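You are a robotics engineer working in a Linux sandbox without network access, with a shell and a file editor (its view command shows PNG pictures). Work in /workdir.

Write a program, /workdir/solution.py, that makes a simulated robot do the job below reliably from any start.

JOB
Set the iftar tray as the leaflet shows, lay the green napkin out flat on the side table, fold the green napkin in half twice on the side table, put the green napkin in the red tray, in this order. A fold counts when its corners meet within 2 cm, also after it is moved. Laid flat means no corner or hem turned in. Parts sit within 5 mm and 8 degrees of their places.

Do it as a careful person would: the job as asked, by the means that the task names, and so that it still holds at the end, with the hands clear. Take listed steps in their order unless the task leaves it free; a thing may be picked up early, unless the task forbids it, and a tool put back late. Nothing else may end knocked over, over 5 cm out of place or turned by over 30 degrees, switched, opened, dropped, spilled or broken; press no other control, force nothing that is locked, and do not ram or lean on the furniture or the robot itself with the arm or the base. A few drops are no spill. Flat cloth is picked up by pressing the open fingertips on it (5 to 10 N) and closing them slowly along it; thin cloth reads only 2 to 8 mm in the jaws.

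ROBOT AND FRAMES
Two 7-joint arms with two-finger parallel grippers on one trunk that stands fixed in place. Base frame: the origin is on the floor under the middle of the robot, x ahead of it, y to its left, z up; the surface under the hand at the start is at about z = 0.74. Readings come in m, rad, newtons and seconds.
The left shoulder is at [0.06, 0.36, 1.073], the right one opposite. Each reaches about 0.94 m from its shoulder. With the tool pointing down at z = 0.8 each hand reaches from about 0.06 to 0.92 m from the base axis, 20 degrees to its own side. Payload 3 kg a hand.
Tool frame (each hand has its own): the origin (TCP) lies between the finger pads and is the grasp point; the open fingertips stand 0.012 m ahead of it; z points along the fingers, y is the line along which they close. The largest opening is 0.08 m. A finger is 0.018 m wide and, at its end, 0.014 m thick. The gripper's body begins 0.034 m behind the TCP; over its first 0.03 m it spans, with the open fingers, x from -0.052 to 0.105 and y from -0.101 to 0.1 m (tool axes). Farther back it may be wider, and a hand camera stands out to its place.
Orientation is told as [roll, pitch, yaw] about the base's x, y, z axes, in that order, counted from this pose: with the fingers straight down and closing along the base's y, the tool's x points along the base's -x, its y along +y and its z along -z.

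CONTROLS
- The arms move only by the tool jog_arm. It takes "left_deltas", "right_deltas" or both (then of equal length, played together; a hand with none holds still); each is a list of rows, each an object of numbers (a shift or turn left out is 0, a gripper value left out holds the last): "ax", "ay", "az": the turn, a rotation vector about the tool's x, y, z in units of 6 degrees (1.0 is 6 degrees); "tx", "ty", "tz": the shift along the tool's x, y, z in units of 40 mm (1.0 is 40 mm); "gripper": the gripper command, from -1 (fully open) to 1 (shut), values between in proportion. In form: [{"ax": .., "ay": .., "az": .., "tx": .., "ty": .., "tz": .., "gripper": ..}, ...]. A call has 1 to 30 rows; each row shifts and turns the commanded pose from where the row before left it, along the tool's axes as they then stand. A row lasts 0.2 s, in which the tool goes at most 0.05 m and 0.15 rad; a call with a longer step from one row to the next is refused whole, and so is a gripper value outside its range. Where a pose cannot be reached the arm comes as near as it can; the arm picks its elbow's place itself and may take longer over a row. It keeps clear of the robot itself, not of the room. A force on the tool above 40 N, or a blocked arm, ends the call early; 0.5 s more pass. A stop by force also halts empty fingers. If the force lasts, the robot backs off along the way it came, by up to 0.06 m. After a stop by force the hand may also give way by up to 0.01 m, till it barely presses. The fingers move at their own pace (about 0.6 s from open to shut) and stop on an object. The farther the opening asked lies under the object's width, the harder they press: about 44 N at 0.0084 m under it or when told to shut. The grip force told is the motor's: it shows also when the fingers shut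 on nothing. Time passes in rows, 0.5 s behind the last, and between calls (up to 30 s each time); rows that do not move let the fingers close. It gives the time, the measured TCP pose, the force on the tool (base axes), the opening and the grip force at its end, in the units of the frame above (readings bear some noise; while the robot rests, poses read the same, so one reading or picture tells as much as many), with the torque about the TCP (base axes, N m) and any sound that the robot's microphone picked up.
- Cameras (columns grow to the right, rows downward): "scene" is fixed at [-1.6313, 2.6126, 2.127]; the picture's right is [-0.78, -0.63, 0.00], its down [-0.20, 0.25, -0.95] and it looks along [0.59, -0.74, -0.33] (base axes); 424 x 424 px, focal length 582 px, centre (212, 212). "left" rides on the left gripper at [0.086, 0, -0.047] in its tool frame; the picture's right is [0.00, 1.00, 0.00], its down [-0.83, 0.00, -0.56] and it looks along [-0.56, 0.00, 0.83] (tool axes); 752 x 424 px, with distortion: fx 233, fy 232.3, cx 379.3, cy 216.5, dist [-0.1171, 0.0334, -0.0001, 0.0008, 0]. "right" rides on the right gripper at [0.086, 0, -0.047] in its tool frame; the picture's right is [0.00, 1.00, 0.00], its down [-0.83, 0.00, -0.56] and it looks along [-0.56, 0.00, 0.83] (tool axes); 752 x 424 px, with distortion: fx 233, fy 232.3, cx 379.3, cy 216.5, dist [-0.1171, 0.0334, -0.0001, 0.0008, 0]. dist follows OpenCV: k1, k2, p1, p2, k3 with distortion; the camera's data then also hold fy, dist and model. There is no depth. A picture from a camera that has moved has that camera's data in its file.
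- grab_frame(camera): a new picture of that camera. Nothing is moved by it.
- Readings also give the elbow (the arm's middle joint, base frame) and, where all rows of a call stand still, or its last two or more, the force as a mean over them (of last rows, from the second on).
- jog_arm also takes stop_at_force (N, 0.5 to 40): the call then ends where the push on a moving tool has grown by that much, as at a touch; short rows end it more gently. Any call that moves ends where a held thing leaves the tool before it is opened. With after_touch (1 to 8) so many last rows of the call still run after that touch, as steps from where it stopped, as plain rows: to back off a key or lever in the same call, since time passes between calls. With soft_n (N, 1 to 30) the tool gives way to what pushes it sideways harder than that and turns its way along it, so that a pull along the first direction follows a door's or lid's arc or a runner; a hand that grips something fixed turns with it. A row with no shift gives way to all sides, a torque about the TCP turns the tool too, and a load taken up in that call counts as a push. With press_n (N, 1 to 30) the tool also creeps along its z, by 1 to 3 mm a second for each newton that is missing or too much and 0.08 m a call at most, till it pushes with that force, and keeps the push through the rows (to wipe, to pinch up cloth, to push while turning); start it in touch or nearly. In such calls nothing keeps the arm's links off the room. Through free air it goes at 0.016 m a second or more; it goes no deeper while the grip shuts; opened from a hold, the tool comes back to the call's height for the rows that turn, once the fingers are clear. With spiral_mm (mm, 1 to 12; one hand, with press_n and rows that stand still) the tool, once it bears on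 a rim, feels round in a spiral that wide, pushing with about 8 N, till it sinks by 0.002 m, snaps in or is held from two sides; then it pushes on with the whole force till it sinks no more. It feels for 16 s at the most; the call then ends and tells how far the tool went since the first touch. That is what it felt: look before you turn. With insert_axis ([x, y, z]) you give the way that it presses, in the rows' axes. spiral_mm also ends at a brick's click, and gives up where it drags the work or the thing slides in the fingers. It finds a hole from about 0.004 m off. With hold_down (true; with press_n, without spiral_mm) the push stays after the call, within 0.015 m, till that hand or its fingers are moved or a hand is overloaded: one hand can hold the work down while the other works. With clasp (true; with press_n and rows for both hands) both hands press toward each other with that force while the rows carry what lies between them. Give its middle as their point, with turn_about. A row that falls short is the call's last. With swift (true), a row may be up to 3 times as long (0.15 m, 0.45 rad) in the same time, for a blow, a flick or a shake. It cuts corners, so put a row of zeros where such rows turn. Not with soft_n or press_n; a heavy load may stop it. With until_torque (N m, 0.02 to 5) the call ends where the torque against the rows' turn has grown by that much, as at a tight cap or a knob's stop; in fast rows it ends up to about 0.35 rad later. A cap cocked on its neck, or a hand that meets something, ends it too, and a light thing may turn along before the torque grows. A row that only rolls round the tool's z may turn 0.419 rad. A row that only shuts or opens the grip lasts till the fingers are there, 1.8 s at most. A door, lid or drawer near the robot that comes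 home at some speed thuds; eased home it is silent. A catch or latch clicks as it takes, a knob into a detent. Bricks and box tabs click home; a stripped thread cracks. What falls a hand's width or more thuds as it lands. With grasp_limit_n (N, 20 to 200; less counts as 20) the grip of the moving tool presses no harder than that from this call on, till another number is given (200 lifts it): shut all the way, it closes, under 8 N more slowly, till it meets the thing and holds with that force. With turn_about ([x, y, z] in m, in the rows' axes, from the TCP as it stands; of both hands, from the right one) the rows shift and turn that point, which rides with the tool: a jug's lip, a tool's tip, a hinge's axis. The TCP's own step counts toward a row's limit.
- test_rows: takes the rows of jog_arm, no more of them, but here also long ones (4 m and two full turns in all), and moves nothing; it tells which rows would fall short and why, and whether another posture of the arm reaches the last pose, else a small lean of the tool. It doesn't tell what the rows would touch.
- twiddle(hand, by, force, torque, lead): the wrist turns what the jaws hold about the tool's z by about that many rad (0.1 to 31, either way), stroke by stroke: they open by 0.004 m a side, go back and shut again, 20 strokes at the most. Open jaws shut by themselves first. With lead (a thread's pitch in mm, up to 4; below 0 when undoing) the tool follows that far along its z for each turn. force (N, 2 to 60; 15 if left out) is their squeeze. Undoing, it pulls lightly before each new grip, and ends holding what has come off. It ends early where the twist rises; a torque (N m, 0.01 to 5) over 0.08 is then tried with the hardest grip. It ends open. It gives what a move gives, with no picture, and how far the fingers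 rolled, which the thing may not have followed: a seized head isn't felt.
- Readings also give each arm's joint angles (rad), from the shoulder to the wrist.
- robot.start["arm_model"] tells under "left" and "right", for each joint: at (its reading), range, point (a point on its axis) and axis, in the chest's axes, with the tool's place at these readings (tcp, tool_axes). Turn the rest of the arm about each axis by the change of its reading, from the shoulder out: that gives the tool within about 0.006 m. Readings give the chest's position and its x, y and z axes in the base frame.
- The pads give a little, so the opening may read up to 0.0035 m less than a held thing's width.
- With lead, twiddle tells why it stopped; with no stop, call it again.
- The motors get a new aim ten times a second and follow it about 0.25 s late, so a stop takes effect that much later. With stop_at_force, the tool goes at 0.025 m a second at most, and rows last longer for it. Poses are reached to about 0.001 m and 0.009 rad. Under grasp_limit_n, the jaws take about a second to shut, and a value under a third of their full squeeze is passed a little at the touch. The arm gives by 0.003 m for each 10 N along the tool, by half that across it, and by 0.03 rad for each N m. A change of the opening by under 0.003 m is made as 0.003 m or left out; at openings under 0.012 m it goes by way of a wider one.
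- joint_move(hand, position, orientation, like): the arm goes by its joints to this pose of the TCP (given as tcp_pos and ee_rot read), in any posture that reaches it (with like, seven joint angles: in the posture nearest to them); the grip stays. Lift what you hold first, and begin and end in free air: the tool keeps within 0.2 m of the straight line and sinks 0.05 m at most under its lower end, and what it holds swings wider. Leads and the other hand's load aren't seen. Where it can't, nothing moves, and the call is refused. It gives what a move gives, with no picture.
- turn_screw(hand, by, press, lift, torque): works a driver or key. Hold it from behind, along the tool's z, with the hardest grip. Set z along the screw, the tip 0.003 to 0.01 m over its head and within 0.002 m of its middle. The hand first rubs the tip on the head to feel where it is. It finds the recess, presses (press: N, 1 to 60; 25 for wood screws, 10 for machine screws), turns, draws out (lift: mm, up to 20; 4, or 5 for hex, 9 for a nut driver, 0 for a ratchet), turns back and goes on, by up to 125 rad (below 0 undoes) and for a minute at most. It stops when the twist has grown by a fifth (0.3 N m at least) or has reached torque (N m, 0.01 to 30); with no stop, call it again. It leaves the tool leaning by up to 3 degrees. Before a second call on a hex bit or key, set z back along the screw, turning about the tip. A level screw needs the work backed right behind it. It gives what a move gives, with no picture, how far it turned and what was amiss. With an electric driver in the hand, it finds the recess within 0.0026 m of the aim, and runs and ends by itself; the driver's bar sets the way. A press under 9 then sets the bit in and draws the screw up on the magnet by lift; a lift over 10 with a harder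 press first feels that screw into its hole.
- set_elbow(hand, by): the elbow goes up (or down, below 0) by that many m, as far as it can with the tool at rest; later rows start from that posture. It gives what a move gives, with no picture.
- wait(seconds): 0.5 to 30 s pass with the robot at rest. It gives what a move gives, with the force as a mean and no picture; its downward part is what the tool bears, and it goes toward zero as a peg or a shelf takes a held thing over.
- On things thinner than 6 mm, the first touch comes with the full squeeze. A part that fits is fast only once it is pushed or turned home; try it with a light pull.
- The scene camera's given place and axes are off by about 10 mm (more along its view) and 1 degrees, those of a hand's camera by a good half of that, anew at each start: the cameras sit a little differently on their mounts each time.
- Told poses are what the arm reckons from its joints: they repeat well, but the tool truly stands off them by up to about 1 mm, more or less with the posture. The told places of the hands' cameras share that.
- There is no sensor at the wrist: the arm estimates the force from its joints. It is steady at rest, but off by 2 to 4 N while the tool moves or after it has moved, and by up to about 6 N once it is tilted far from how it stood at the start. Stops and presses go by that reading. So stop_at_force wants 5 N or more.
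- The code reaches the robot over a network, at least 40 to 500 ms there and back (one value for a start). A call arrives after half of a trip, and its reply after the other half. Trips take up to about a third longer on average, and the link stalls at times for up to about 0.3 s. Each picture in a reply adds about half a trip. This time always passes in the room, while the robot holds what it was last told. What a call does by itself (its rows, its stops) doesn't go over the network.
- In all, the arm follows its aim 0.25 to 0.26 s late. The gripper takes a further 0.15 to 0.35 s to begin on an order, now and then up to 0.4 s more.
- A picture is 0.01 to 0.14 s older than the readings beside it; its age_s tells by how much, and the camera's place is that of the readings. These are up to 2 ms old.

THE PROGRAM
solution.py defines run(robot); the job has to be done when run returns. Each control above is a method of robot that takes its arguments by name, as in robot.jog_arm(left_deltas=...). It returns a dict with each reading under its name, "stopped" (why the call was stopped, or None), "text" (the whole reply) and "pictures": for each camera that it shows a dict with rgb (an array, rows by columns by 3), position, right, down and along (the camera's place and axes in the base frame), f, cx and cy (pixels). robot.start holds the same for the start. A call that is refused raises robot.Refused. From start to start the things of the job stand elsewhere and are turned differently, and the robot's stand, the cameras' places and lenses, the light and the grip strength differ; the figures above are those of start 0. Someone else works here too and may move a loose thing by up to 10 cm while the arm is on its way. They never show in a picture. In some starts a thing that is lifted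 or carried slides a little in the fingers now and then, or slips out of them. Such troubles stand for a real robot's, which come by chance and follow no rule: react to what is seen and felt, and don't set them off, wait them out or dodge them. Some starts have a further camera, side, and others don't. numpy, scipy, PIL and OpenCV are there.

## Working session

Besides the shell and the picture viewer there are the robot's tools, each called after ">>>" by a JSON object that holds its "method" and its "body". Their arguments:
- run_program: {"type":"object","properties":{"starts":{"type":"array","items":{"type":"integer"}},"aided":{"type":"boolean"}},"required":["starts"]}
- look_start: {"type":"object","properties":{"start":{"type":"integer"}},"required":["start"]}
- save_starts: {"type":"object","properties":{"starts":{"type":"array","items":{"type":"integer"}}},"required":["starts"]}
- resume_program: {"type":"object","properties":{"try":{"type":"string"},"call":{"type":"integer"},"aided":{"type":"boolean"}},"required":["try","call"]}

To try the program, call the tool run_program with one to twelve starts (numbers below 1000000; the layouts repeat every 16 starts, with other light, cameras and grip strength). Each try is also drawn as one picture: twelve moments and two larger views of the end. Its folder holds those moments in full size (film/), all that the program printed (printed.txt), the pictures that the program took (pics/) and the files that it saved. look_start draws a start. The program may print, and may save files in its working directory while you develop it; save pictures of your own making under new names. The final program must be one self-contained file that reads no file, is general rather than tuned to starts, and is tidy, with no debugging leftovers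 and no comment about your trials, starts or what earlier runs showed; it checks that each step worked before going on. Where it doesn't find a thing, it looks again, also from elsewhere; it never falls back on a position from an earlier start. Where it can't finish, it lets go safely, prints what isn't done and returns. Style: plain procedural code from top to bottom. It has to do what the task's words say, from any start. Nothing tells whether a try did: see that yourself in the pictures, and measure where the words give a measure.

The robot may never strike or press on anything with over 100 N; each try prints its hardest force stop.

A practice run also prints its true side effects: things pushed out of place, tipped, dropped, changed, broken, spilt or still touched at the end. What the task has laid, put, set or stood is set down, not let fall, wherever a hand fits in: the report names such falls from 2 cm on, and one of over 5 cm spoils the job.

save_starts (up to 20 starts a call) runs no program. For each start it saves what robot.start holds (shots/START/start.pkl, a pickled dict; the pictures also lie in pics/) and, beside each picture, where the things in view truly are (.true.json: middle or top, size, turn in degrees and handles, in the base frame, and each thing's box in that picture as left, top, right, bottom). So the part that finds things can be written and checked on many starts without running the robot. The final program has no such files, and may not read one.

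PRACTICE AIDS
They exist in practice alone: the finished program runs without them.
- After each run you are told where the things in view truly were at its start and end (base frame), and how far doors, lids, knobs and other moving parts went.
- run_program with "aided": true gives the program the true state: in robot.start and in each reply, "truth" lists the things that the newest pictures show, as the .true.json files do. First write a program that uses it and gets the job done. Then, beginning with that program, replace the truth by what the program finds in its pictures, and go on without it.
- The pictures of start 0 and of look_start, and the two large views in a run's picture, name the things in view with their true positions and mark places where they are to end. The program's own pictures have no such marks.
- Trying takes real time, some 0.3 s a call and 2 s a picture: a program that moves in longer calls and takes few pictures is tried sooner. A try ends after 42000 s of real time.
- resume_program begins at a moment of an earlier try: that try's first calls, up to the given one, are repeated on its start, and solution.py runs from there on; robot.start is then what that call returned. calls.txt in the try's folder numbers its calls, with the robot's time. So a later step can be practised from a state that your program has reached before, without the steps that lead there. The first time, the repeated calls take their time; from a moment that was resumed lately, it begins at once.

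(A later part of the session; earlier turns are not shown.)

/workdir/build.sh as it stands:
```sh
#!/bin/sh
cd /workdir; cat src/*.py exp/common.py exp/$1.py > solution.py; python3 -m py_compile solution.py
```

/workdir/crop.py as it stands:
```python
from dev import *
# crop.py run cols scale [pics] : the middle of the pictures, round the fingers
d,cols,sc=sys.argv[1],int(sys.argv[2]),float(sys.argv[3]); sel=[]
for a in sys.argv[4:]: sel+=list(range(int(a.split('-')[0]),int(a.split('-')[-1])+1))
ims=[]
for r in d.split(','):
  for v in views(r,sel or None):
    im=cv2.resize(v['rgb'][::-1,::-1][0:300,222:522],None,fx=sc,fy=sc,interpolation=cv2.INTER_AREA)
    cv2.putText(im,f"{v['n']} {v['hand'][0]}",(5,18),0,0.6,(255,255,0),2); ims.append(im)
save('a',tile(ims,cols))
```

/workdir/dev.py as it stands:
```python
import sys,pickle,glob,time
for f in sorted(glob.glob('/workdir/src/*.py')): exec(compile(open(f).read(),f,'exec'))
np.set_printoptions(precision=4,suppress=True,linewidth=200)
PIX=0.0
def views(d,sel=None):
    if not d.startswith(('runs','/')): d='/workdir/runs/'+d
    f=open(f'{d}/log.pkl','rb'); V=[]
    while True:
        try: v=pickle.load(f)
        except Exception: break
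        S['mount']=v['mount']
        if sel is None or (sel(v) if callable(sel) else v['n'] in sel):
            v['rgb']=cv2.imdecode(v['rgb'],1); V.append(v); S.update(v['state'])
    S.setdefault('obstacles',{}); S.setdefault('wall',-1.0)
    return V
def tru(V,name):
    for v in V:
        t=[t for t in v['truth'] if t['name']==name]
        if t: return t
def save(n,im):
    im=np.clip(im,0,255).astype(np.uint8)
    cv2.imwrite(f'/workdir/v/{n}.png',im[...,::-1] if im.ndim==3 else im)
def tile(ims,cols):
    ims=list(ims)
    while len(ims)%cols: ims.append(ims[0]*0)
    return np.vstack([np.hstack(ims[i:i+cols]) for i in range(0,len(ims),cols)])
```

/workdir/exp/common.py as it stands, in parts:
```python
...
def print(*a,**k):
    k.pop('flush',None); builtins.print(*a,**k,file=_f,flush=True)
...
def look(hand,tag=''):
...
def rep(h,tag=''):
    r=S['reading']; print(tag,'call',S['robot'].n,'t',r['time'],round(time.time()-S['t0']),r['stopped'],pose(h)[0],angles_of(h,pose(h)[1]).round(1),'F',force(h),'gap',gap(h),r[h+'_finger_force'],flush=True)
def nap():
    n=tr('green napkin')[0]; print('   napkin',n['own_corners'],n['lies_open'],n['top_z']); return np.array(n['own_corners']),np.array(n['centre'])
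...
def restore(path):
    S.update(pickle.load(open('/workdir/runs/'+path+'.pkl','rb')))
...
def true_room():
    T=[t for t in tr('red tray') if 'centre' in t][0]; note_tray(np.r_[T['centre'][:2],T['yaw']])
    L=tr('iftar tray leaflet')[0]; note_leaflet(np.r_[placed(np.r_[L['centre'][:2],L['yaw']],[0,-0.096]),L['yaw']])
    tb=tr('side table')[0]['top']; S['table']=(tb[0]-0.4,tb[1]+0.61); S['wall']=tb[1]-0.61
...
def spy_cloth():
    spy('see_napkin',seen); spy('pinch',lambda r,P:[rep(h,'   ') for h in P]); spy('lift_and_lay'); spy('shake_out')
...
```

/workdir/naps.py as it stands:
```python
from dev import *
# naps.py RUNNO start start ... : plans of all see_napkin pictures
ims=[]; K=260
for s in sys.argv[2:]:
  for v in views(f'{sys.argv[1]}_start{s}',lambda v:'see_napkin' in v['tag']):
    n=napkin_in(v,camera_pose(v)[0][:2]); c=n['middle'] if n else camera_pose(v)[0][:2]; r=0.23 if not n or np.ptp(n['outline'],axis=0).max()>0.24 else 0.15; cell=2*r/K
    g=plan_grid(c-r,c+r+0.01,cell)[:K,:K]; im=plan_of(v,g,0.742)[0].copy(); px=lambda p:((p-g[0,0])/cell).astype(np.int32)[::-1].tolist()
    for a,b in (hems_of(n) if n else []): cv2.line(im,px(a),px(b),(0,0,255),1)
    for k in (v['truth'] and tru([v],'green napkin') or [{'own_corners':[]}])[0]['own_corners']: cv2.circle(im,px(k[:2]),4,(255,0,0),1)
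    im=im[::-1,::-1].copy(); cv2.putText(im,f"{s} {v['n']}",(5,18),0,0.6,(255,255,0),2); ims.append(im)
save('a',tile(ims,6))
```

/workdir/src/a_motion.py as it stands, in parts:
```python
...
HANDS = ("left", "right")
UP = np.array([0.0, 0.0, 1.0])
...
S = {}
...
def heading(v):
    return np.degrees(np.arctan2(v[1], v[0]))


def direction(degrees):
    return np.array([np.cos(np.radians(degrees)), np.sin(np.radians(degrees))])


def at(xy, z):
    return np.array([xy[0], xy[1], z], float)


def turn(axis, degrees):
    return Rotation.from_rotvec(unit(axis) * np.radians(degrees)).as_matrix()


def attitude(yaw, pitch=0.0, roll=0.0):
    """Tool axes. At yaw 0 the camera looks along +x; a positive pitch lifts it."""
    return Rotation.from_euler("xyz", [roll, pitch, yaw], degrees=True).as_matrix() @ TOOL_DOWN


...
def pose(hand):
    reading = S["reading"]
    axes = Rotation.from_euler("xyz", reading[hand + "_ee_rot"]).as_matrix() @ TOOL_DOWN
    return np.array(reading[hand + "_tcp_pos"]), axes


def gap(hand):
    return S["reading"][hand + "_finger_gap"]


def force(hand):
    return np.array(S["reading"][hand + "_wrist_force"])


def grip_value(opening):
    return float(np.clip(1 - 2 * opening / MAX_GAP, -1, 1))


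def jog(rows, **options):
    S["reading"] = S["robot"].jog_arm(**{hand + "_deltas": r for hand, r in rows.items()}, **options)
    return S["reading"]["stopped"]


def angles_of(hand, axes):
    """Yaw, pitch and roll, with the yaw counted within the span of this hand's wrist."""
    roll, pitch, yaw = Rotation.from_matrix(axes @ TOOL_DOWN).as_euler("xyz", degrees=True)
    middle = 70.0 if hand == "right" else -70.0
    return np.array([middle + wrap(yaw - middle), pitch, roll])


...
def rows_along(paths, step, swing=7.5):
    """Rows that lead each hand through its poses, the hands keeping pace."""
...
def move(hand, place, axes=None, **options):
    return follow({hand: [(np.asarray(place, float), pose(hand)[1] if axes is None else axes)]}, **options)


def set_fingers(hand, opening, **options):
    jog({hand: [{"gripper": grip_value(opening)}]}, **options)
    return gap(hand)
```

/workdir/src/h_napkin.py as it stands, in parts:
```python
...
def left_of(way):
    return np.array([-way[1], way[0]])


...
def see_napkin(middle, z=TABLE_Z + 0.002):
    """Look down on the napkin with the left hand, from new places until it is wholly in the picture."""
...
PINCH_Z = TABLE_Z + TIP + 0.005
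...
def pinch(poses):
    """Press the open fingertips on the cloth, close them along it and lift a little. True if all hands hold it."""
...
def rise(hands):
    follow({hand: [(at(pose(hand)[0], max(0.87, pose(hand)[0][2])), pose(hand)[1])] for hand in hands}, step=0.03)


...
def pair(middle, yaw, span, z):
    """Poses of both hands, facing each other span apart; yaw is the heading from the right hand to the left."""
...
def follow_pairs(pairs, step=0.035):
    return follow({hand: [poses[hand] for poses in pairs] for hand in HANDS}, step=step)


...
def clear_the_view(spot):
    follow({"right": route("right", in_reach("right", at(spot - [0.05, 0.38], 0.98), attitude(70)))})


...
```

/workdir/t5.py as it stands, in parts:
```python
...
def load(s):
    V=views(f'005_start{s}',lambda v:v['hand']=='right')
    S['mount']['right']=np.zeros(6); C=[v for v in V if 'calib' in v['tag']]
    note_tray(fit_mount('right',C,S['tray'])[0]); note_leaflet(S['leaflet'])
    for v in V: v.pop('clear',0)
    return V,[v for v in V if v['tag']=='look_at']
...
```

View /workdir/v/a.png

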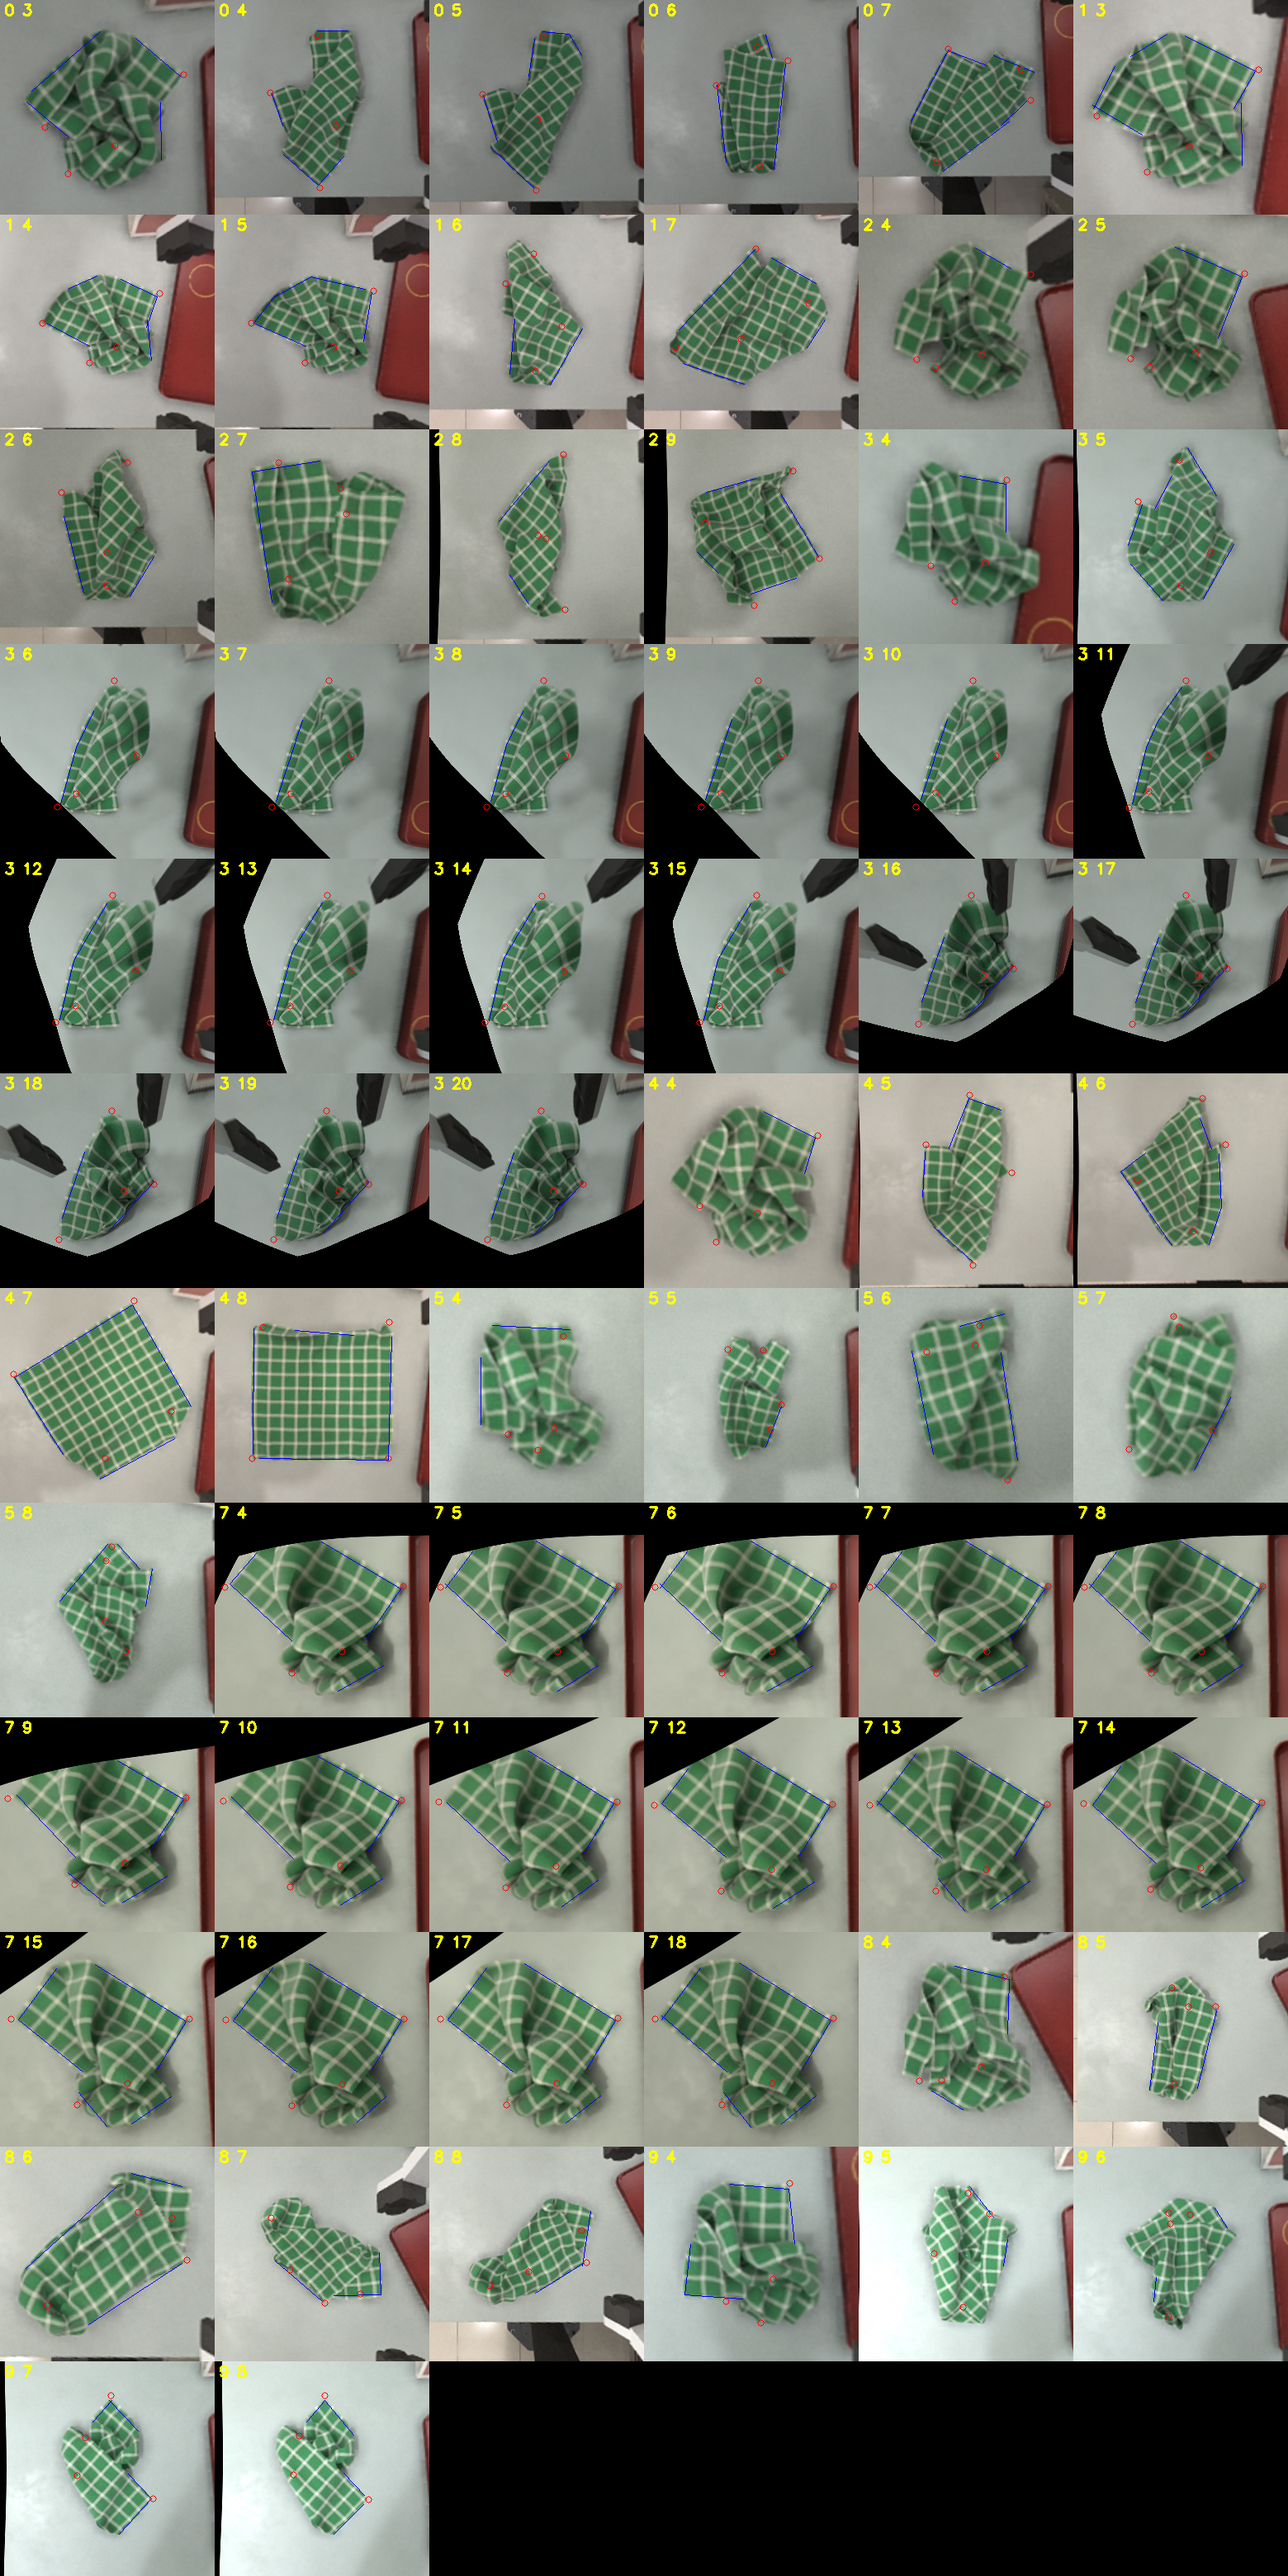

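```bash
cd /workdir
head -14 runs/019_start7/log.txt | cut -c1-330; echo; sed -n 5,22p runs/019_start3/log.txt | cut -c1-330; python3 - <<'E'
import pickle,numpy as np
d=pickle.load(open('/workdir/shots/7/start.pkl','rb')); print([k for k in d]); print(d['arm_model']['left']); print(d['left_joint angles'] if 'left_joint angles' in d else '')
E
```

```text
  [pic 0 left call 3 t 5.0 calibrate/look_at]
  [pic 1 left call 5 t 8.6 calibrate/look_at]
  [pic 2 left call 7 t 12.2 calibrate/look_at]
  [pic 3 left call 9 t 15.4 calibrate/look_at]
[ 0.41   -0.1179 90.7454] [ 0.411 -0.118 91.   ]
[0.48   0.1948] (0.22499999999999998, 0.44499999999999995) 0.022
    ! 11 jog_arm left hand out of reach, approached as far as the arm can: row 2 (row 2: the arm would meet the other arm; short by 0.017 m and 0.087 rad)
  [pic 4 left call 12 t 20.4 spread_napkin/see_napkin]
    ! 13 jog_arm left hand out of reach, approached as far as the arm can: row 2 (row 2: the arm would meet the other arm; short by 0.02 m and 0.122 rad)
  [pic 5 left call 14 t 21.8 spread_napkin/see_napkin]
    ! 15 jog_arm left hand out of reach, approached as far as the arm can: row 2 (row 2: the arm would meet the other arm; short by 0.02 m and 0.122 rad)
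  [pic 6 left call 16 t 23.0 spread_napkin/see_napkin]
    ! 17 jog_arm left hand out of reach, approached as far as the arm can: row 2 (row 2: the arm would meet the other arm; short by 0.02 m and 0.122 rad)
  [pic 7 left call 18 t 24.3 spread_napkin/see_napkin]

[ 0.4212 -0.0321 81.2766] [ 0.422 -0.032 81.   ]
[0.48   0.3017] (0.22499999999999998, 0.5449999999999999) 0.028
    ! 10 jog_arm right hand out of reach, approached as far as the arm can: row 8 (row 8: the arm would meet the other arm; short by 0.021 m and 0.052 rad) | stopped in row 9 (left hand): the force on the tool passed its limit at 62 N (the readings are from after the stop) (hand on the other arm); the commanded pose
  [pic 4 left call 12 t 22.8 spread_napkin/see_napkin]
see_napkin call 12 t 22.8: [0.48   0.3017] -> {..}
   area 0.262 True [ 0.4802  0.1461 74.268 ] [0.2001 0.1775] [0.0434 0.0364 0.0754 0.0124] hems [(64, 80), (58, -7)]
   napkin [[0.447, 0.129, 0.741], [0.393, 0.172, 0.756], [0.443, 0.205, 0.754], [0.563, 0.099, 0.743]] 0.27 0.798
pinch call 16 t 38.6: {..} -> True
    call 16 t 38.6 162 None [0.5385 0.1251 0.7744] [-142.3   -0.4   -0.1] F [0.  0.3 0.3] gap 0.0023 4.1
unpinch call 20 t 49.9: ['left'] -> None
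   napkin [[0.464, 0.245, 0.741], [0.661, 0.311, 0.741], [0.574, 0.401, 0.741], [0.392, 0.309, 0.745]] 0.51 0.797
shake_out call 20 t 49.9: {..} [0.48   0.3017] 0 -> True
  [pic 5 left call 23 t 53.7 spread_napkin/see_napkin]
see_napkin call 23 t 53.7: [0.48   0.3017] -> {..}
   area 0.497 True [  0.5083   0.2983 -35.2176] [0.2989 0.2294] [0.0118 0.0585 0.042  0.1102] hems [(134, -29), (119, 30), (105, -139), (91, 161), (78, 153)]
   napkin [[0.464, 0.245, 0.741], [0.661, 0.311, 0.741], [0.574, 0.401, 0.741], [0.392, 0.309, 0.745]] 0.51 0.797
    ! 25 jog_arm right hand out of reach, approached as far as the arm can: row 14 (row 14: the arm would meet the other arm; short by 0.017 m and 0.07 rad)
pinch call 28 t 77.9: {..} -> True
['stopped', 'text', 'time', 'left_tcp_pos', 'left_ee_rot', 'left_wrist_force', 'left_wrist_torque', 'left_finger_gap', 'left_finger_force', 'left_joint angles', 'left_elbow', 'right_tcp_pos', 'right_ee_rot', 'right_wrist_force', 'right_wrist_torque', 'right_finger_gap', 'right_finger_force', 'right_joint angles', 'right_elbow', 'chest position', 'chest axes', 'head pan, tilt', 'pictures', 'arm_model']
{'at': [0.20071, 0.27, 0.08116, 1.92388, -0.02723, 0.94894, 0.29479], 'range': [[-2.86234, 2.86234], [-1.72788, 1.72788], [-2.86234, 2.86234], [0.10472, 3.03687], [-2.86234, 2.86234], [-0.57596, 3.12414], [-3.64774, 2.07694]], 'point': [[0.06, 0.36, 0.0], [0.06, 0.36, 0.0], [0.1426, 0.3432, 0.3046], [0.2189, 0.3209, 0.2826], [0.5642, 0.2185, 0.1259], [0.5642, 0.2185, 0.1259], [0.6484, 0.193, 0.0188]], 'axis': [[0.0, 0.0, -1.0], [0.1993, 0.9799, 0.0], [-0.2614, 0.0532, -0.9638], [0.2752, 0.9611, -0.0216], [-0.7777, 0.2358, 0.5827], [0.2905, 0.9569, 0.0005], [0.0001, -0.0005, 1.0]], 'slides': [False, False, False, False, False, False, False], 'tcp':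 [0.6484, 0.193, -0.0812], 'tool_axes': [[-1.0, -0.0001, 0.0001], [-0.0001, 1.0, 0.0005], [-0.0001, 0.0005, -1.0]]}
[0.201, 0.271, 0.08, 1.923, -0.028, 0.949, 0.295]
```

```bash
cd /workdir
python3 - <<'E'
from dev import *
ims=[]
for r,sel in (('011_start4',[2,3,4]),('009_start4',None)):
    V=views(r,sel); print(r,[(v['n'],v['tag']) for v in V])
    for v in V[-3:]: ims.append(cv2.resize(v['rgb'][::-1,::-1][0:330,180:570],None,fx=1,fy=1))
save('a',tile(ims,3))
E
```

```text
011_start4 [(2, ''), (3, 'look_at'), (4, 'look_at')]
009_start4 [(0, ''), (1, ''), (2, ''), (3, ''), (4, ''), (5, ''), (6, ''), (7, ''), (8, ''), (9, ''), (10, ''), (11, '')]
```

View /workdir/v/a.png

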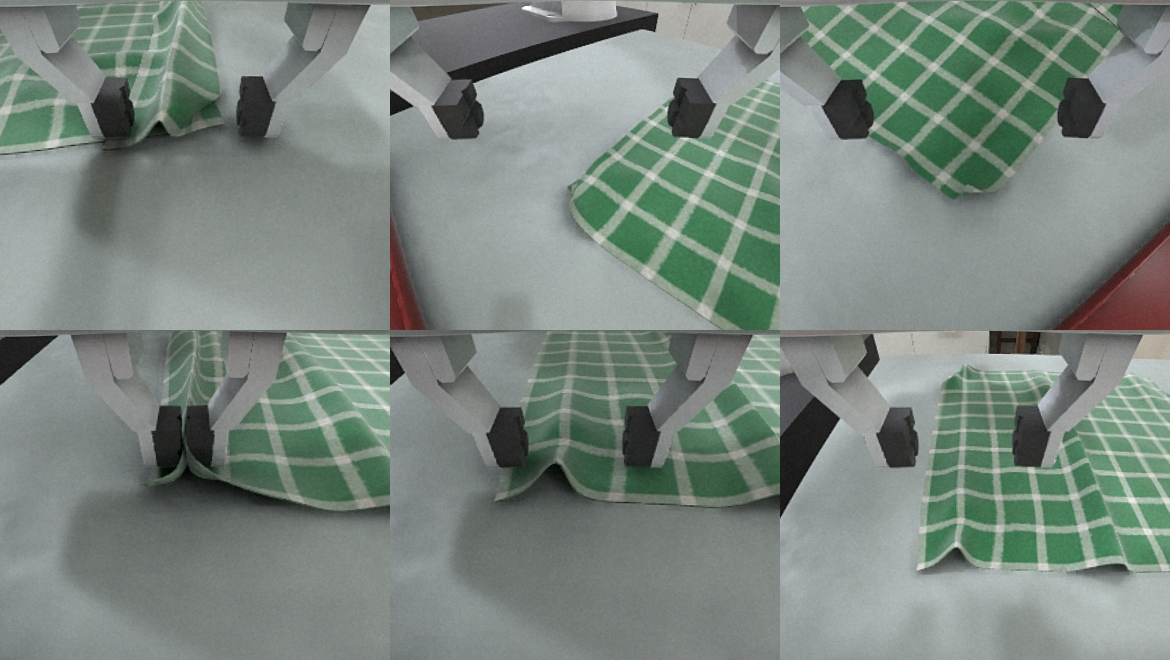

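```bash
cd /workdir
cat > exp/e8.py <<'E'
def main(robot):
    restore('019_start4/flat'); spy_cloth(); spot=S['spot']
    print(robot.test_rows(left_deltas=[{'tx':1},{'tx':-20},{'ty':3}])); print(robot.test_rows(left_deltas=[{'tx':1}]))
    for a,back in ((0.06,0.015),(0.06,0.0),(0.045,0.008)):
        C=nap()[0]; m=(C[0,:2]+C[1,:2])/2; yaw=heading(C[0]-C[1]); way=left_of(direction(yaw)); m=m-a*way
        pinch(pair(m,yaw,0.255,PINCH_Z)); e=spot+[-0.15+a,0]; way=np.array([-1.,0]); T=a-0.02
        P=lambda b,z:pair(e-way*b,90,0.255,0.752+z)
        follow_pairs([P(0.1,0.2),P(0.24,0.2)]); look('right')
        follow_pairs([P(0.12,0.1),P(0.03-back,T+0.005)],0.025); look('right'); nap()
        follow_pairs([P(0.03,0.005)],0.012); look('right'); nap()
        rows=rows_along({h:[P(0.0,0.005)[h]] for h in HANDS},0.01)
        jog({h:[{}]*4+[{'gripper':grip_value(w)} for w in (0.025,0.055)]+rows[h] for h in HANDS},press_n=4); look('right'); nap(); rep('right')
        rise(HANDS); look('right'); print('AFTER',a,back)
    clear_the_view(spot); see_napkin(spot)
E
./build.sh e8
```

```text
(no output)
```

>>> {"method": "resume_program", "body": {"try": "019_start4", "call": 61, "aided": true}}

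```text
start 4: the program ran to its end; ended at 271 s after 48 calls; force stops 2, the hardest at 40 N; side effects: none; picture: runs/020_start4/film.png
truly, at the start (base frame, m): red tray middle [0.424, -0.219, 0.748], turned -97.0 degrees; steel coaster middle [0.376, -0.582, 0.758], turned 56.0 degrees; tea glass middle [0.663, -0.561, 0.767], turned -85.0 degrees; glass cover middle [0.543, -0.46, 0.766], turned -90.0 degrees; date bowl middle [0.398, -0.469, 0.762], turned -90.0 degrees; date middle [0.294, -0.461, 0.759], turned -115.0 degrees; date middle [0.449, -0.606, 0.749], turned 149.0 degrees; date middle [0.479, -0.473, 0.759], turned 92.0 degrees; green napkin middle [0.398, 0.035, 0.757], its own corners [[0.36, 0.022, 0.741], [0.319, 0.079, 0.743], [0.37, 0.103, 0.759], [0.468, -0.062, 0.741]], 31% lying open; side table top [0.625, -0.265, 0.74], turned -90.0 degrees; red tray top [0.369, -0.213, 0.744], turned -97.0 degrees; wooden board middle [0.433, -0.504, 0.745], turned -90.0 degrees; iftar tray leaflet middle [0.768, -0.273, 0.873], turned -100.0 degrees
truly, at the end (base frame, m): red tray middle [0.424, -0.219, 0.748], turned -97.0 degrees; steel coaster middle [0.376, -0.582, 0.758], turned 56.0 degrees; tea glass middle [0.663, -0.561, 0.767], turned -85.0 degrees; glass cover middle [0.543, -0.46, 0.766], turned -90.0 degrees; date bowl middle [0.398, -0.469, 0.762], turned -90.0 degrees; date middle [0.479, -0.473, 0.759], turned 92.0 degrees; green napkin middle [0.512, 0.001, 0.749], its own corners [[0.429, -0.016, 0.741], [0.444, -0.055, 0.744], [0.554, -0.111, 0.741], [0.515, 0.141, 0.748]], 36% lying open; side table top [0.625, -0.265, 0.74], turned -90.0 degrees; red tray top [0.369, -0.213, 0.744], turned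 -97.0 degrees; wooden board middle [0.433, -0.504, 0.745], turned -90.0 degrees; iftar tray leaflet middle [0.768, -0.273, 0.873], turned -100.0 degrees
```

```bash
cd /workdir; grep -v -E "pic [0-9]|  call|pinch" runs/020_start4/log.txt | cut -c1-600; python3 crop.py 020_start4 5 0.85 0-14
```

```text
    ! 1 test_rows left hand would fall short: row 2, 3 (row 2: the arm would meet the other arm; short by 0.61 m and 0.0 rad; no clear posture reaches the last pose from here)
{'stopped': None, 'text': 'left hand would fall short: row 2, 3 (row 2: the arm would meet the other arm; short by 0.61 m and 0.0 rad; no clear posture reaches the last pose from here)', 'left hand would fall short': 'row 2, 3 (row 2: the arm would meet the other arm; short by 0.61 m and 0.0 rad; no clear posture reaches the last pose from here)', 'truth': [{'name': 'red tray', 'centre': [0.424, -0.219, 0.748], 'size': [0.22, 0.32, 0.016], 'yaw': -97.0, 'tilt': 0, 'foot_top_z': [0.74, 0.756]}, {'name': 'steel coaster', 'centre': [0.376, -0.582, 0.758], 'size': [0.06, 0.058, 0.016], 'yaw': 56.0
    ! 2 test_rows every row is in reach
{'stopped': None, 'text': 'every row is in reach', 'every row is in reach': '', 'truth': [{'name': 'red tray', 'centre': [0.424, -0.219, 0.748], 'size': [0.22, 0.32, 0.016], 'yaw': -97.0, 'tilt': 0, 'foot_top_z': [0.74, 0.756]}, {'name': 'steel coaster', 'centre': [0.376, -0.582, 0.758], 'size': [0.06, 0.058, 0.016], 'yaw': 56.0, 'tilt': 0, 'foot_top_z': [0.75, 0.766]}, {'name': 'tea glass', 'centre': [0.663, -0.561, 0.767], 'size': [0.058, 0.057, 0.088], 'yaw': -85.0, 'tilt': 87, 'foot_top_z': [0.726, 0.808]}, {'name': 'glass cover', 'centre': [0.543, -0.46, 0.766], 'size': [0.062, 0.062, 0.0
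   napkin [[0.341, 0.256, 0.741], [0.341, -0.036, 0.751], [0.633, -0.037, 0.741], [0.624, 0.233, 0.741]] 0.92 0.765
   napkin [[0.413, 0.256, 0.741], [0.394, -0.03, 0.741], [0.558, -0.043, 0.742], [0.565, 0.246, 0.748]] 0.62 0.798
   napkin [[0.423, 0.243, 0.741], [0.381, -0.013, 0.747], [0.556, -0.048, 0.742], [0.564, 0.242, 0.748]] 0.62 0.76
   napkin [[0.374, 0.241, 0.74], [0.334, -0.014, 0.741], [0.534, -0.038, 0.742], [0.518, 0.253, 0.748]] 0.66 0.759
 call 15 t 208.5 211 None [ 0.3909 -0.0174  0.7544] [89.9  0.   0.1] F [ 2.5 -0.7  1.9] gap 0.0548 0.0
AFTER 0.06 0.015
   napkin [[0.375, 0.243, 0.741], [0.334, -0.014, 0.741], [0.534, -0.037, 0.742], [0.518, 0.253, 0.748]] 0.66 0.763
   napkin [[0.443, -0.008, 0.743], [0.446, -0.043, 0.753], [0.583, -0.107, 0.741], [0.514, 0.14, 0.748]] 0.36 0.794
   napkin [[0.441, -0.015, 0.74], [0.459, -0.055, 0.742], [0.578, -0.11, 0.741], [0.514, 0.14, 0.748]] 0.36 0.773
    ! 29 jog_arm stopped in row 5 (left hand): the force on the tool passed its limit at 40 N (the readings are from after the stop); the commanded pose is now the measured one
   napkin [[0.452, -0.015, 0.74], [0.471, -0.056, 0.744], [0.575, -0.106, 0.741], [0.514, 0.139, 0.748]] 0.35 0.772
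 call 30 t 238.6 420 stopped in row 5 (left hand): the force on the tool passed its limit at 40 N (the readings are from after the stop); the commanded pose is now the measured one [ 0.4199 -0.0179  0.7559] [90.2 -0.1 -0.2] F [-0.9 -1.1  0.4] gap 0.0246 0.1
AFTER 0.06 0.0
   napkin [[0.451, -0.016, 0.741], [0.468, -0.057, 0.746], [0.575, -0.106, 0.741], [0.514, 0.139, 0.748]] 0.35 0.772
    ! 35 jog_arm stopped in row 5 (right hand): the force on the tool passed its limit at 40 N (the readings are from after the stop); the commanded pose is now the measured one
   napkin [[0.451, -0.016, 0.741], [0.468, -0.057, 0.746], [0.575, -0.106, 0.741], [0.514, 0.139, 0.748]] 0.35 0.772
   napkin [[0.451, -0.016, 0.74], [0.468, -0.056, 0.745], [0.575, -0.106, 0.741], [0.514, 0.139, 0.748]] 0.36 0.772
   napkin [[0.429, -0.016, 0.74], [0.444, -0.057, 0.743], [0.554, -0.11, 0.741], [0.515, 0.141, 0.748]] 0.36 0.773
 call 43 t 262.4 504 None [ 0.3746 -0.0175  0.755 ] [89.9  0.1 -0.4] F [1.6 1.6 1.9] gap 0.055 0.4
AFTER 0.045 0.008
see_napkin call 48 t 270.7: [0.48   0.1097] -> {..}
   area 0.355 True [ 0.5233  0.0326 68.8483] [0.2391 0.1945] [0.0416 0.0056 0.0041 0.071 ] hems [(172, -22), (170, -116), (102, 71)]
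   napkin [[0.429, -0.016, 0.741], [0.444, -0.055, 0.744], [0.554, -0.111, 0.741], [0.515, 0.141, 0.748]] 0.36 0.773
```

View /workdir/v/a.png

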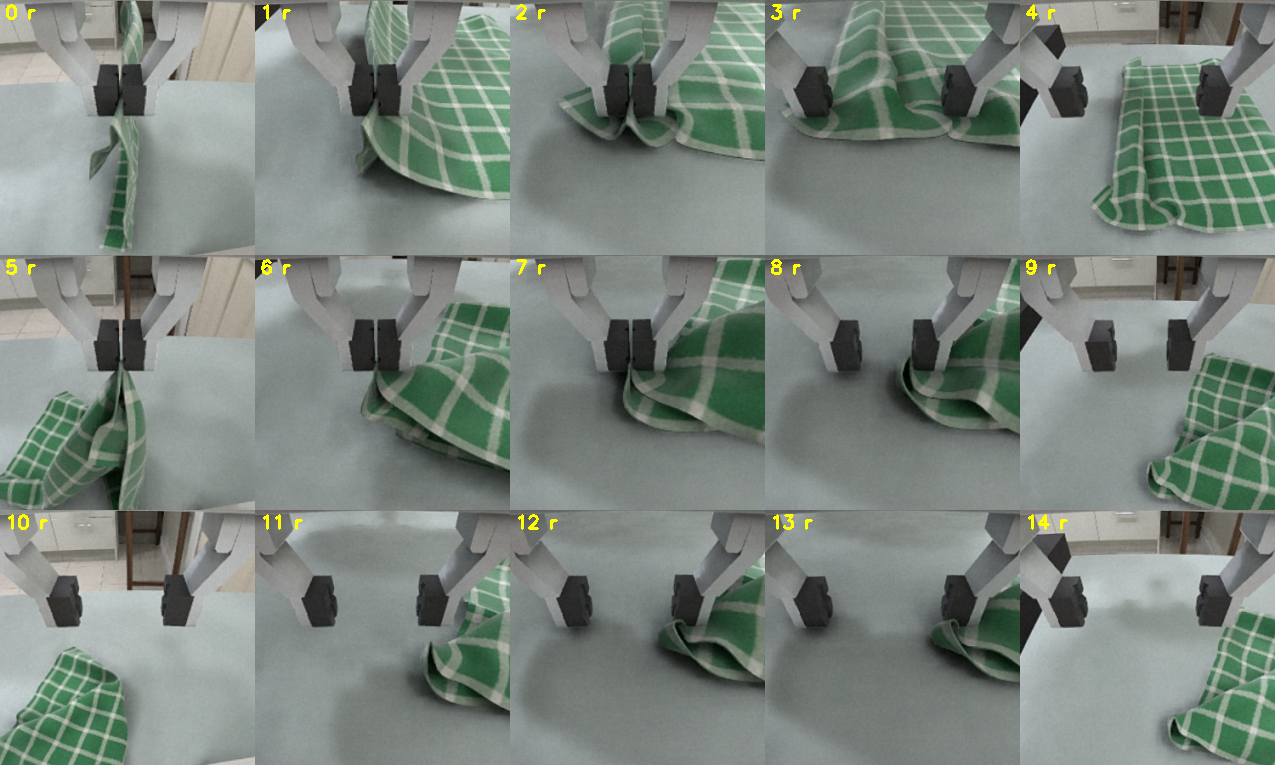

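```bash
cd /workdir
cat > exp/e8.py <<'E'
def diag(P,side):
    return {h:(p,turn(UP,s*side*45)@A) for (h,(p,A)),s in zip(P.items(),(-1,1))}
def main(robot):
    restore('019_start4/flat'); spy_cloth(); spot=S['spot']
    for a in (0.036,0.03,0.042):
        C=nap()[0]; m=(C[0,:2]+C[1,:2])/2; yaw=heading(C[0]-C[1]); way=left_of(direction(yaw)); m=m-a*0.707*way
        L=np.linalg.norm(C[0]-C[1]); span=L-a*1.414
        if L<0.275: break
        if not pinch(diag(pair(m,yaw,span,PINCH_Z),1)): break
        e=spot+[-0.12,0]; way=np.array([-1.,0])
        P=lambda b,z:diag(pair(e-way*b,90,span-0.005,0.752+z),1)
        follow_pairs([P(0.1,0.2),P(0.24,0.22)])
        follow_pairs([P(0.12,0.1),P(0.0,0.025)],0.025); look('right'); look('left'); nap()
        follow_pairs([P(0.006,0.004)],0.012); nap()
        jog({h:[{}]*4+[{'gripper':grip_value(w)} for w in (0.02,0.035,0.048)] for h in HANDS},press_n=4); look('right'); look('left'); nap(); rep('right')
        rise(HANDS); look('right'); look('left'); print('AFTER',a)
    nap()
E
./build.sh e8
```

```text
(no output)
```

>>> {"method": "resume_program", "body": {"try": "019_start4", "call": 61, "aided": true}}

```text
start 4: the program ran to its end; ended at 192 s after 5 calls; force stops 1, the hardest at 52 N; side effects: none; picture: runs/021_start4/film.png
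truly, at the start (base frame, m): red tray middle [0.424, -0.219, 0.748], turned -97.0 degrees; steel coaster middle [0.376, -0.582, 0.758], turned 56.0 degrees; tea glass middle [0.663, -0.561, 0.767], turned -85.0 degrees; glass cover middle [0.543, -0.46, 0.766], turned -90.0 degrees; date bowl middle [0.398, -0.469, 0.762], turned -90.0 degrees; date middle [0.294, -0.461, 0.759], turned -115.0 degrees; date middle [0.449, -0.606, 0.749], turned 149.0 degrees; date middle [0.479, -0.473, 0.759], turned 92.0 degrees; green napkin middle [0.398, 0.035, 0.757], its own corners [[0.36, 0.022, 0.741], [0.319, 0.079, 0.743], [0.37, 0.103, 0.759], [0.468, -0.062, 0.741]], 31% lying open; side table top [0.625, -0.265, 0.74], turned -90.0 degrees; red tray top [0.369, -0.213, 0.744], turned -97.0 degrees; wooden board middle [0.433, -0.504, 0.745], turned -90.0 degrees; iftar tray leaflet middle [0.768, -0.273, 0.873], turned -100.0 degrees
truly, at the end (base frame, m): red tray middle [0.424, -0.219, 0.748], turned -97.0 degrees; steel coaster middle [0.376, -0.582, 0.758], turned 56.0 degrees; tea glass middle [0.663, -0.561, 0.767], turned -85.0 degrees; glass cover middle [0.543, -0.46, 0.766], turned -90.0 degrees; date bowl middle [0.398, -0.469, 0.762], turned -90.0 degrees; green napkin middle [0.486, 0.103, 0.742], its own corners [[0.341, 0.255, 0.741], [0.341, -0.035, 0.741], [0.634, -0.037, 0.742], [0.624, 0.232, 0.741]], 92% lying open; side table top [0.625, -0.265, 0.74], turned -90.0 degrees; red tray top [0.369, -0.213, 0.744], turned -97.0 degrees
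```

```bash
cd /workdir; grep -v -E "pic [0-9]" runs/021_start4/log.txt | cut -c1-200; python3 crop.py 021_start4 6 0.8
```

```text
   napkin [[0.341, 0.256, 0.741], [0.341, -0.036, 0.751], [0.633, -0.037, 0.741], [0.624, 0.233, 0.741]] 0.92 0.765
    ! 4 jog_arm stopped in row 5 (left hand): the force on the tool passed its limit at 52 N (the readings are from after the stop); the commanded pose is now the measured one
pinch call 5 t 192.1: {..} -> False
    call 5 t 192.1 53 None [0.3666 0.2309 0.7766] [-134.9    0.    -0.2] F [ 2.1 -0.1 -1.1] gap 0.0332 0.0
    call 5 t 192.1 53 None [ 0.3669 -0.0108  0.7766] [134.8   0.    0.1] F [-2.5 -1.2 -1.4] gap 0.0332 0.1
   napkin [[0.341, 0.255, 0.741], [0.341, -0.035, 0.741], [0.634, -0.037, 0.742], [0.624, 0.232, 0.741]] 0.92 0.764Traceback (most recent call last):
  File "/workdir/crop.py", line 10, in <module>
    save('a',tile(ims,cols))
             ~~~~^^^^^^^^^^
  File "/workdir/dev.py", line 26, in tile
    return np.vstack([np.hstack(ims[i:i+cols]) for i in range(0,len(ims),cols)])
           ~~~~~~~~~^^^^^^^^^^^^^^^^^^^^^^^^^^^^^^^^^^^^^^^^^^^^^^^^^^^^^^^^^^^^
    return _nx.concatenate(arrs, 0, dtype=dtype, casting=casting)
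           ~~~~~~~~~~~~~~~^^^^^^^^^^^^^^^^^^^^^^^^^^^^^^^^^^^^^^^
ValueError: need at least one array to concatenate
```

View /workdir/v/a.png

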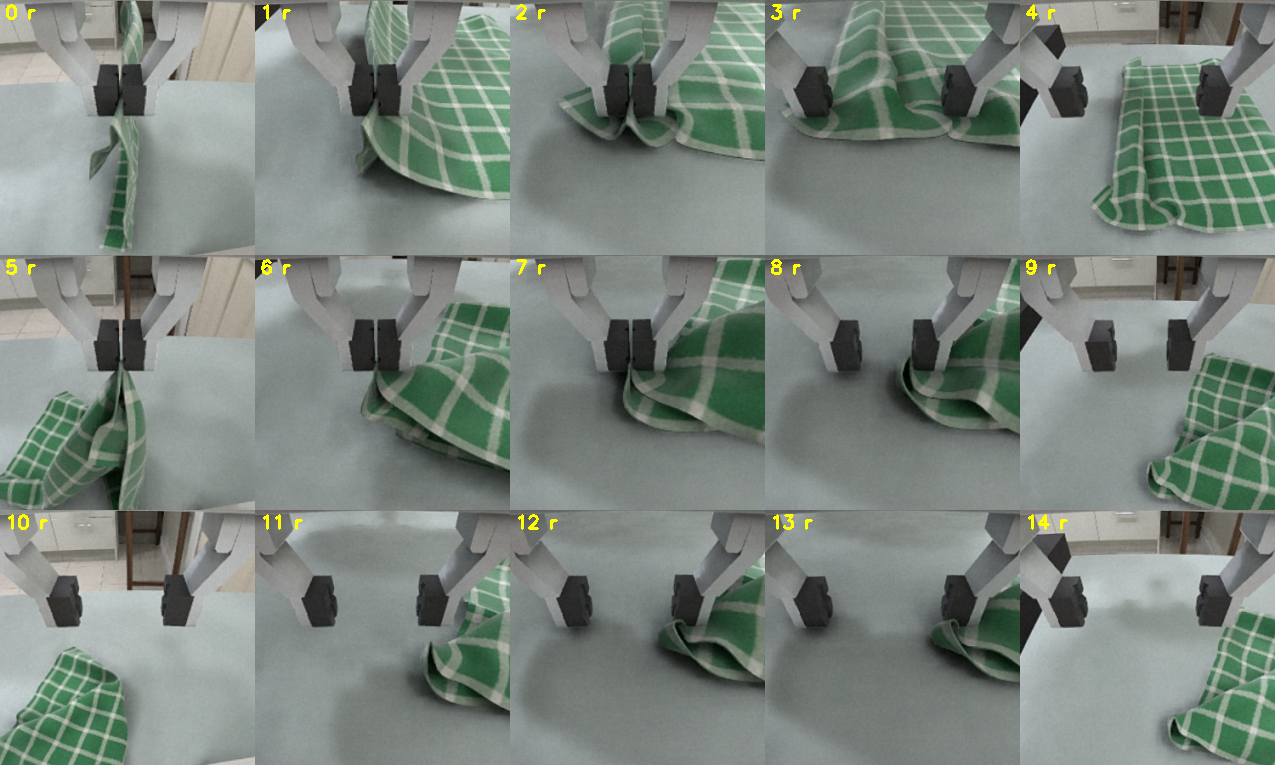

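```bash
cd /workdir
cat > exp/e9.py <<'E'
def main(robot):
    true_room(); h='left'; move('right',[0.42,-0.4,1.02],attitude(0))
    def r(t): print(t,S['reading']['time'],round(pose(h)[0][2],4),force(h),np.round(S['reading']['left_wrist_torque'],2),gap(h),S['reading']['left_finger_force'],angles_of(h,pose(h)[1]).round(1)[1:])
    for xy,yaw in (((0.367,0.231),-135),((0.68,0.22),-90)):
        move(h,at(xy,0.85),attitude(yaw),opening=0.04); move(h,at(xy,0.76),step=0.02); r('above')
        for i in range(5): jog({h:[{'tz':0.05}]}); r('down2')
        jog({h:[{},{}]}); r('still')
        for w in (0.03,0.015,0.0): jog({h:[{'gripper':grip_value(w)}]}); r('close')
        for w in (0.02,0.04): jog({h:[{'gripper':grip_value(w)}]}); r('open')
        jog({h:[{'tz':-0.25}]}); r('up10')
        for w in (0.0015,0.02,0.0008,0.02,0.0003,0.02,0): set_fingers(h,w); r(f'empty {w}')
        move(h,at(xy,0.85))
E
./build.sh e9
```

```text
(no output)
```

>>> {"method": "run_program", "body": {"starts": [4], "aided": true}}

```text
start 4: the program ran to its end; ended at 62 s after 45 calls; force stops 1, the hardest at 40 N; side effects: none; picture: runs/022_start4/film.png
truly, at the start (base frame, m): red tray middle [0.424, -0.219, 0.748], turned -97.0 degrees; steel coaster middle [0.376, -0.582, 0.758], turned 56.0 degrees; tea glass middle [0.663, -0.561, 0.767], turned -85.0 degrees; glass cover middle [0.543, -0.46, 0.766], turned -90.0 degrees; date bowl middle [0.398, -0.469, 0.762], turned -90.0 degrees; date middle [0.294, -0.461, 0.759], turned -115.0 degrees; date middle [0.449, -0.606, 0.749], turned 149.0 degrees; date middle [0.479, -0.473, 0.759], turned 92.0 degrees; green napkin middle [0.398, 0.035, 0.757], its own corners [[0.36, 0.022, 0.741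], [0.319, 0.079, 0.743], [0.37, 0.103, 0.759], [0.468, -0.062, 0.741]], 31% lying open; side table top [0.625, -0.265, 0.74], turned -90.0 degrees; red tray top [0.369, -0.213, 0.744], turned -97.0 degrees; wooden board middle [0.433, -0.504, 0.745], turned -90.0 degrees; iftar tray leaflet middle [0.768, -0.273, 0.873], turned -100.0 degrees
truly, at the end (base frame, m): red tray middle [0.424, -0.219, 0.748], turned -97.0 degrees; steel coaster middle [0.376, -0.582, 0.758], turned 56.0 degrees; tea glass middle [0.663, -0.561, 0.767], turned -85.0 degrees; glass cover middle [0.543, -0.46, 0.766], turned -90.0 degrees; date bowl middle [0.398, -0.469, 0.762], turned -90.0 degrees; date middle [0.294, -0.461, 0.759], turned -115.0 degrees; date middle [0.449, -0.606, 0.749], turned 149.0 degrees; date middle [0.479, -0.473, 0.759], turned 92.0 degrees; green napkin middle [0.398, 0.035, 0.757], its own corners [[0.36, 0.022, 0.741], [0.319, 0.079, 0.743], [0.37, 0.103, 0.759], [0.468, -0.062, 0.741]], 31% lying open; side table top [0.625, -0.265, 0.74], turned -90.0 degrees; red tray top [0.369, -0.213, 0.744], turned -97.0 degrees; wooden board middle [0.433, -0.504, 0.745], turned -90.0 degrees; iftar tray leaflet middle [0.768, -0.273, 0.873], turned -100.0 degrees
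```

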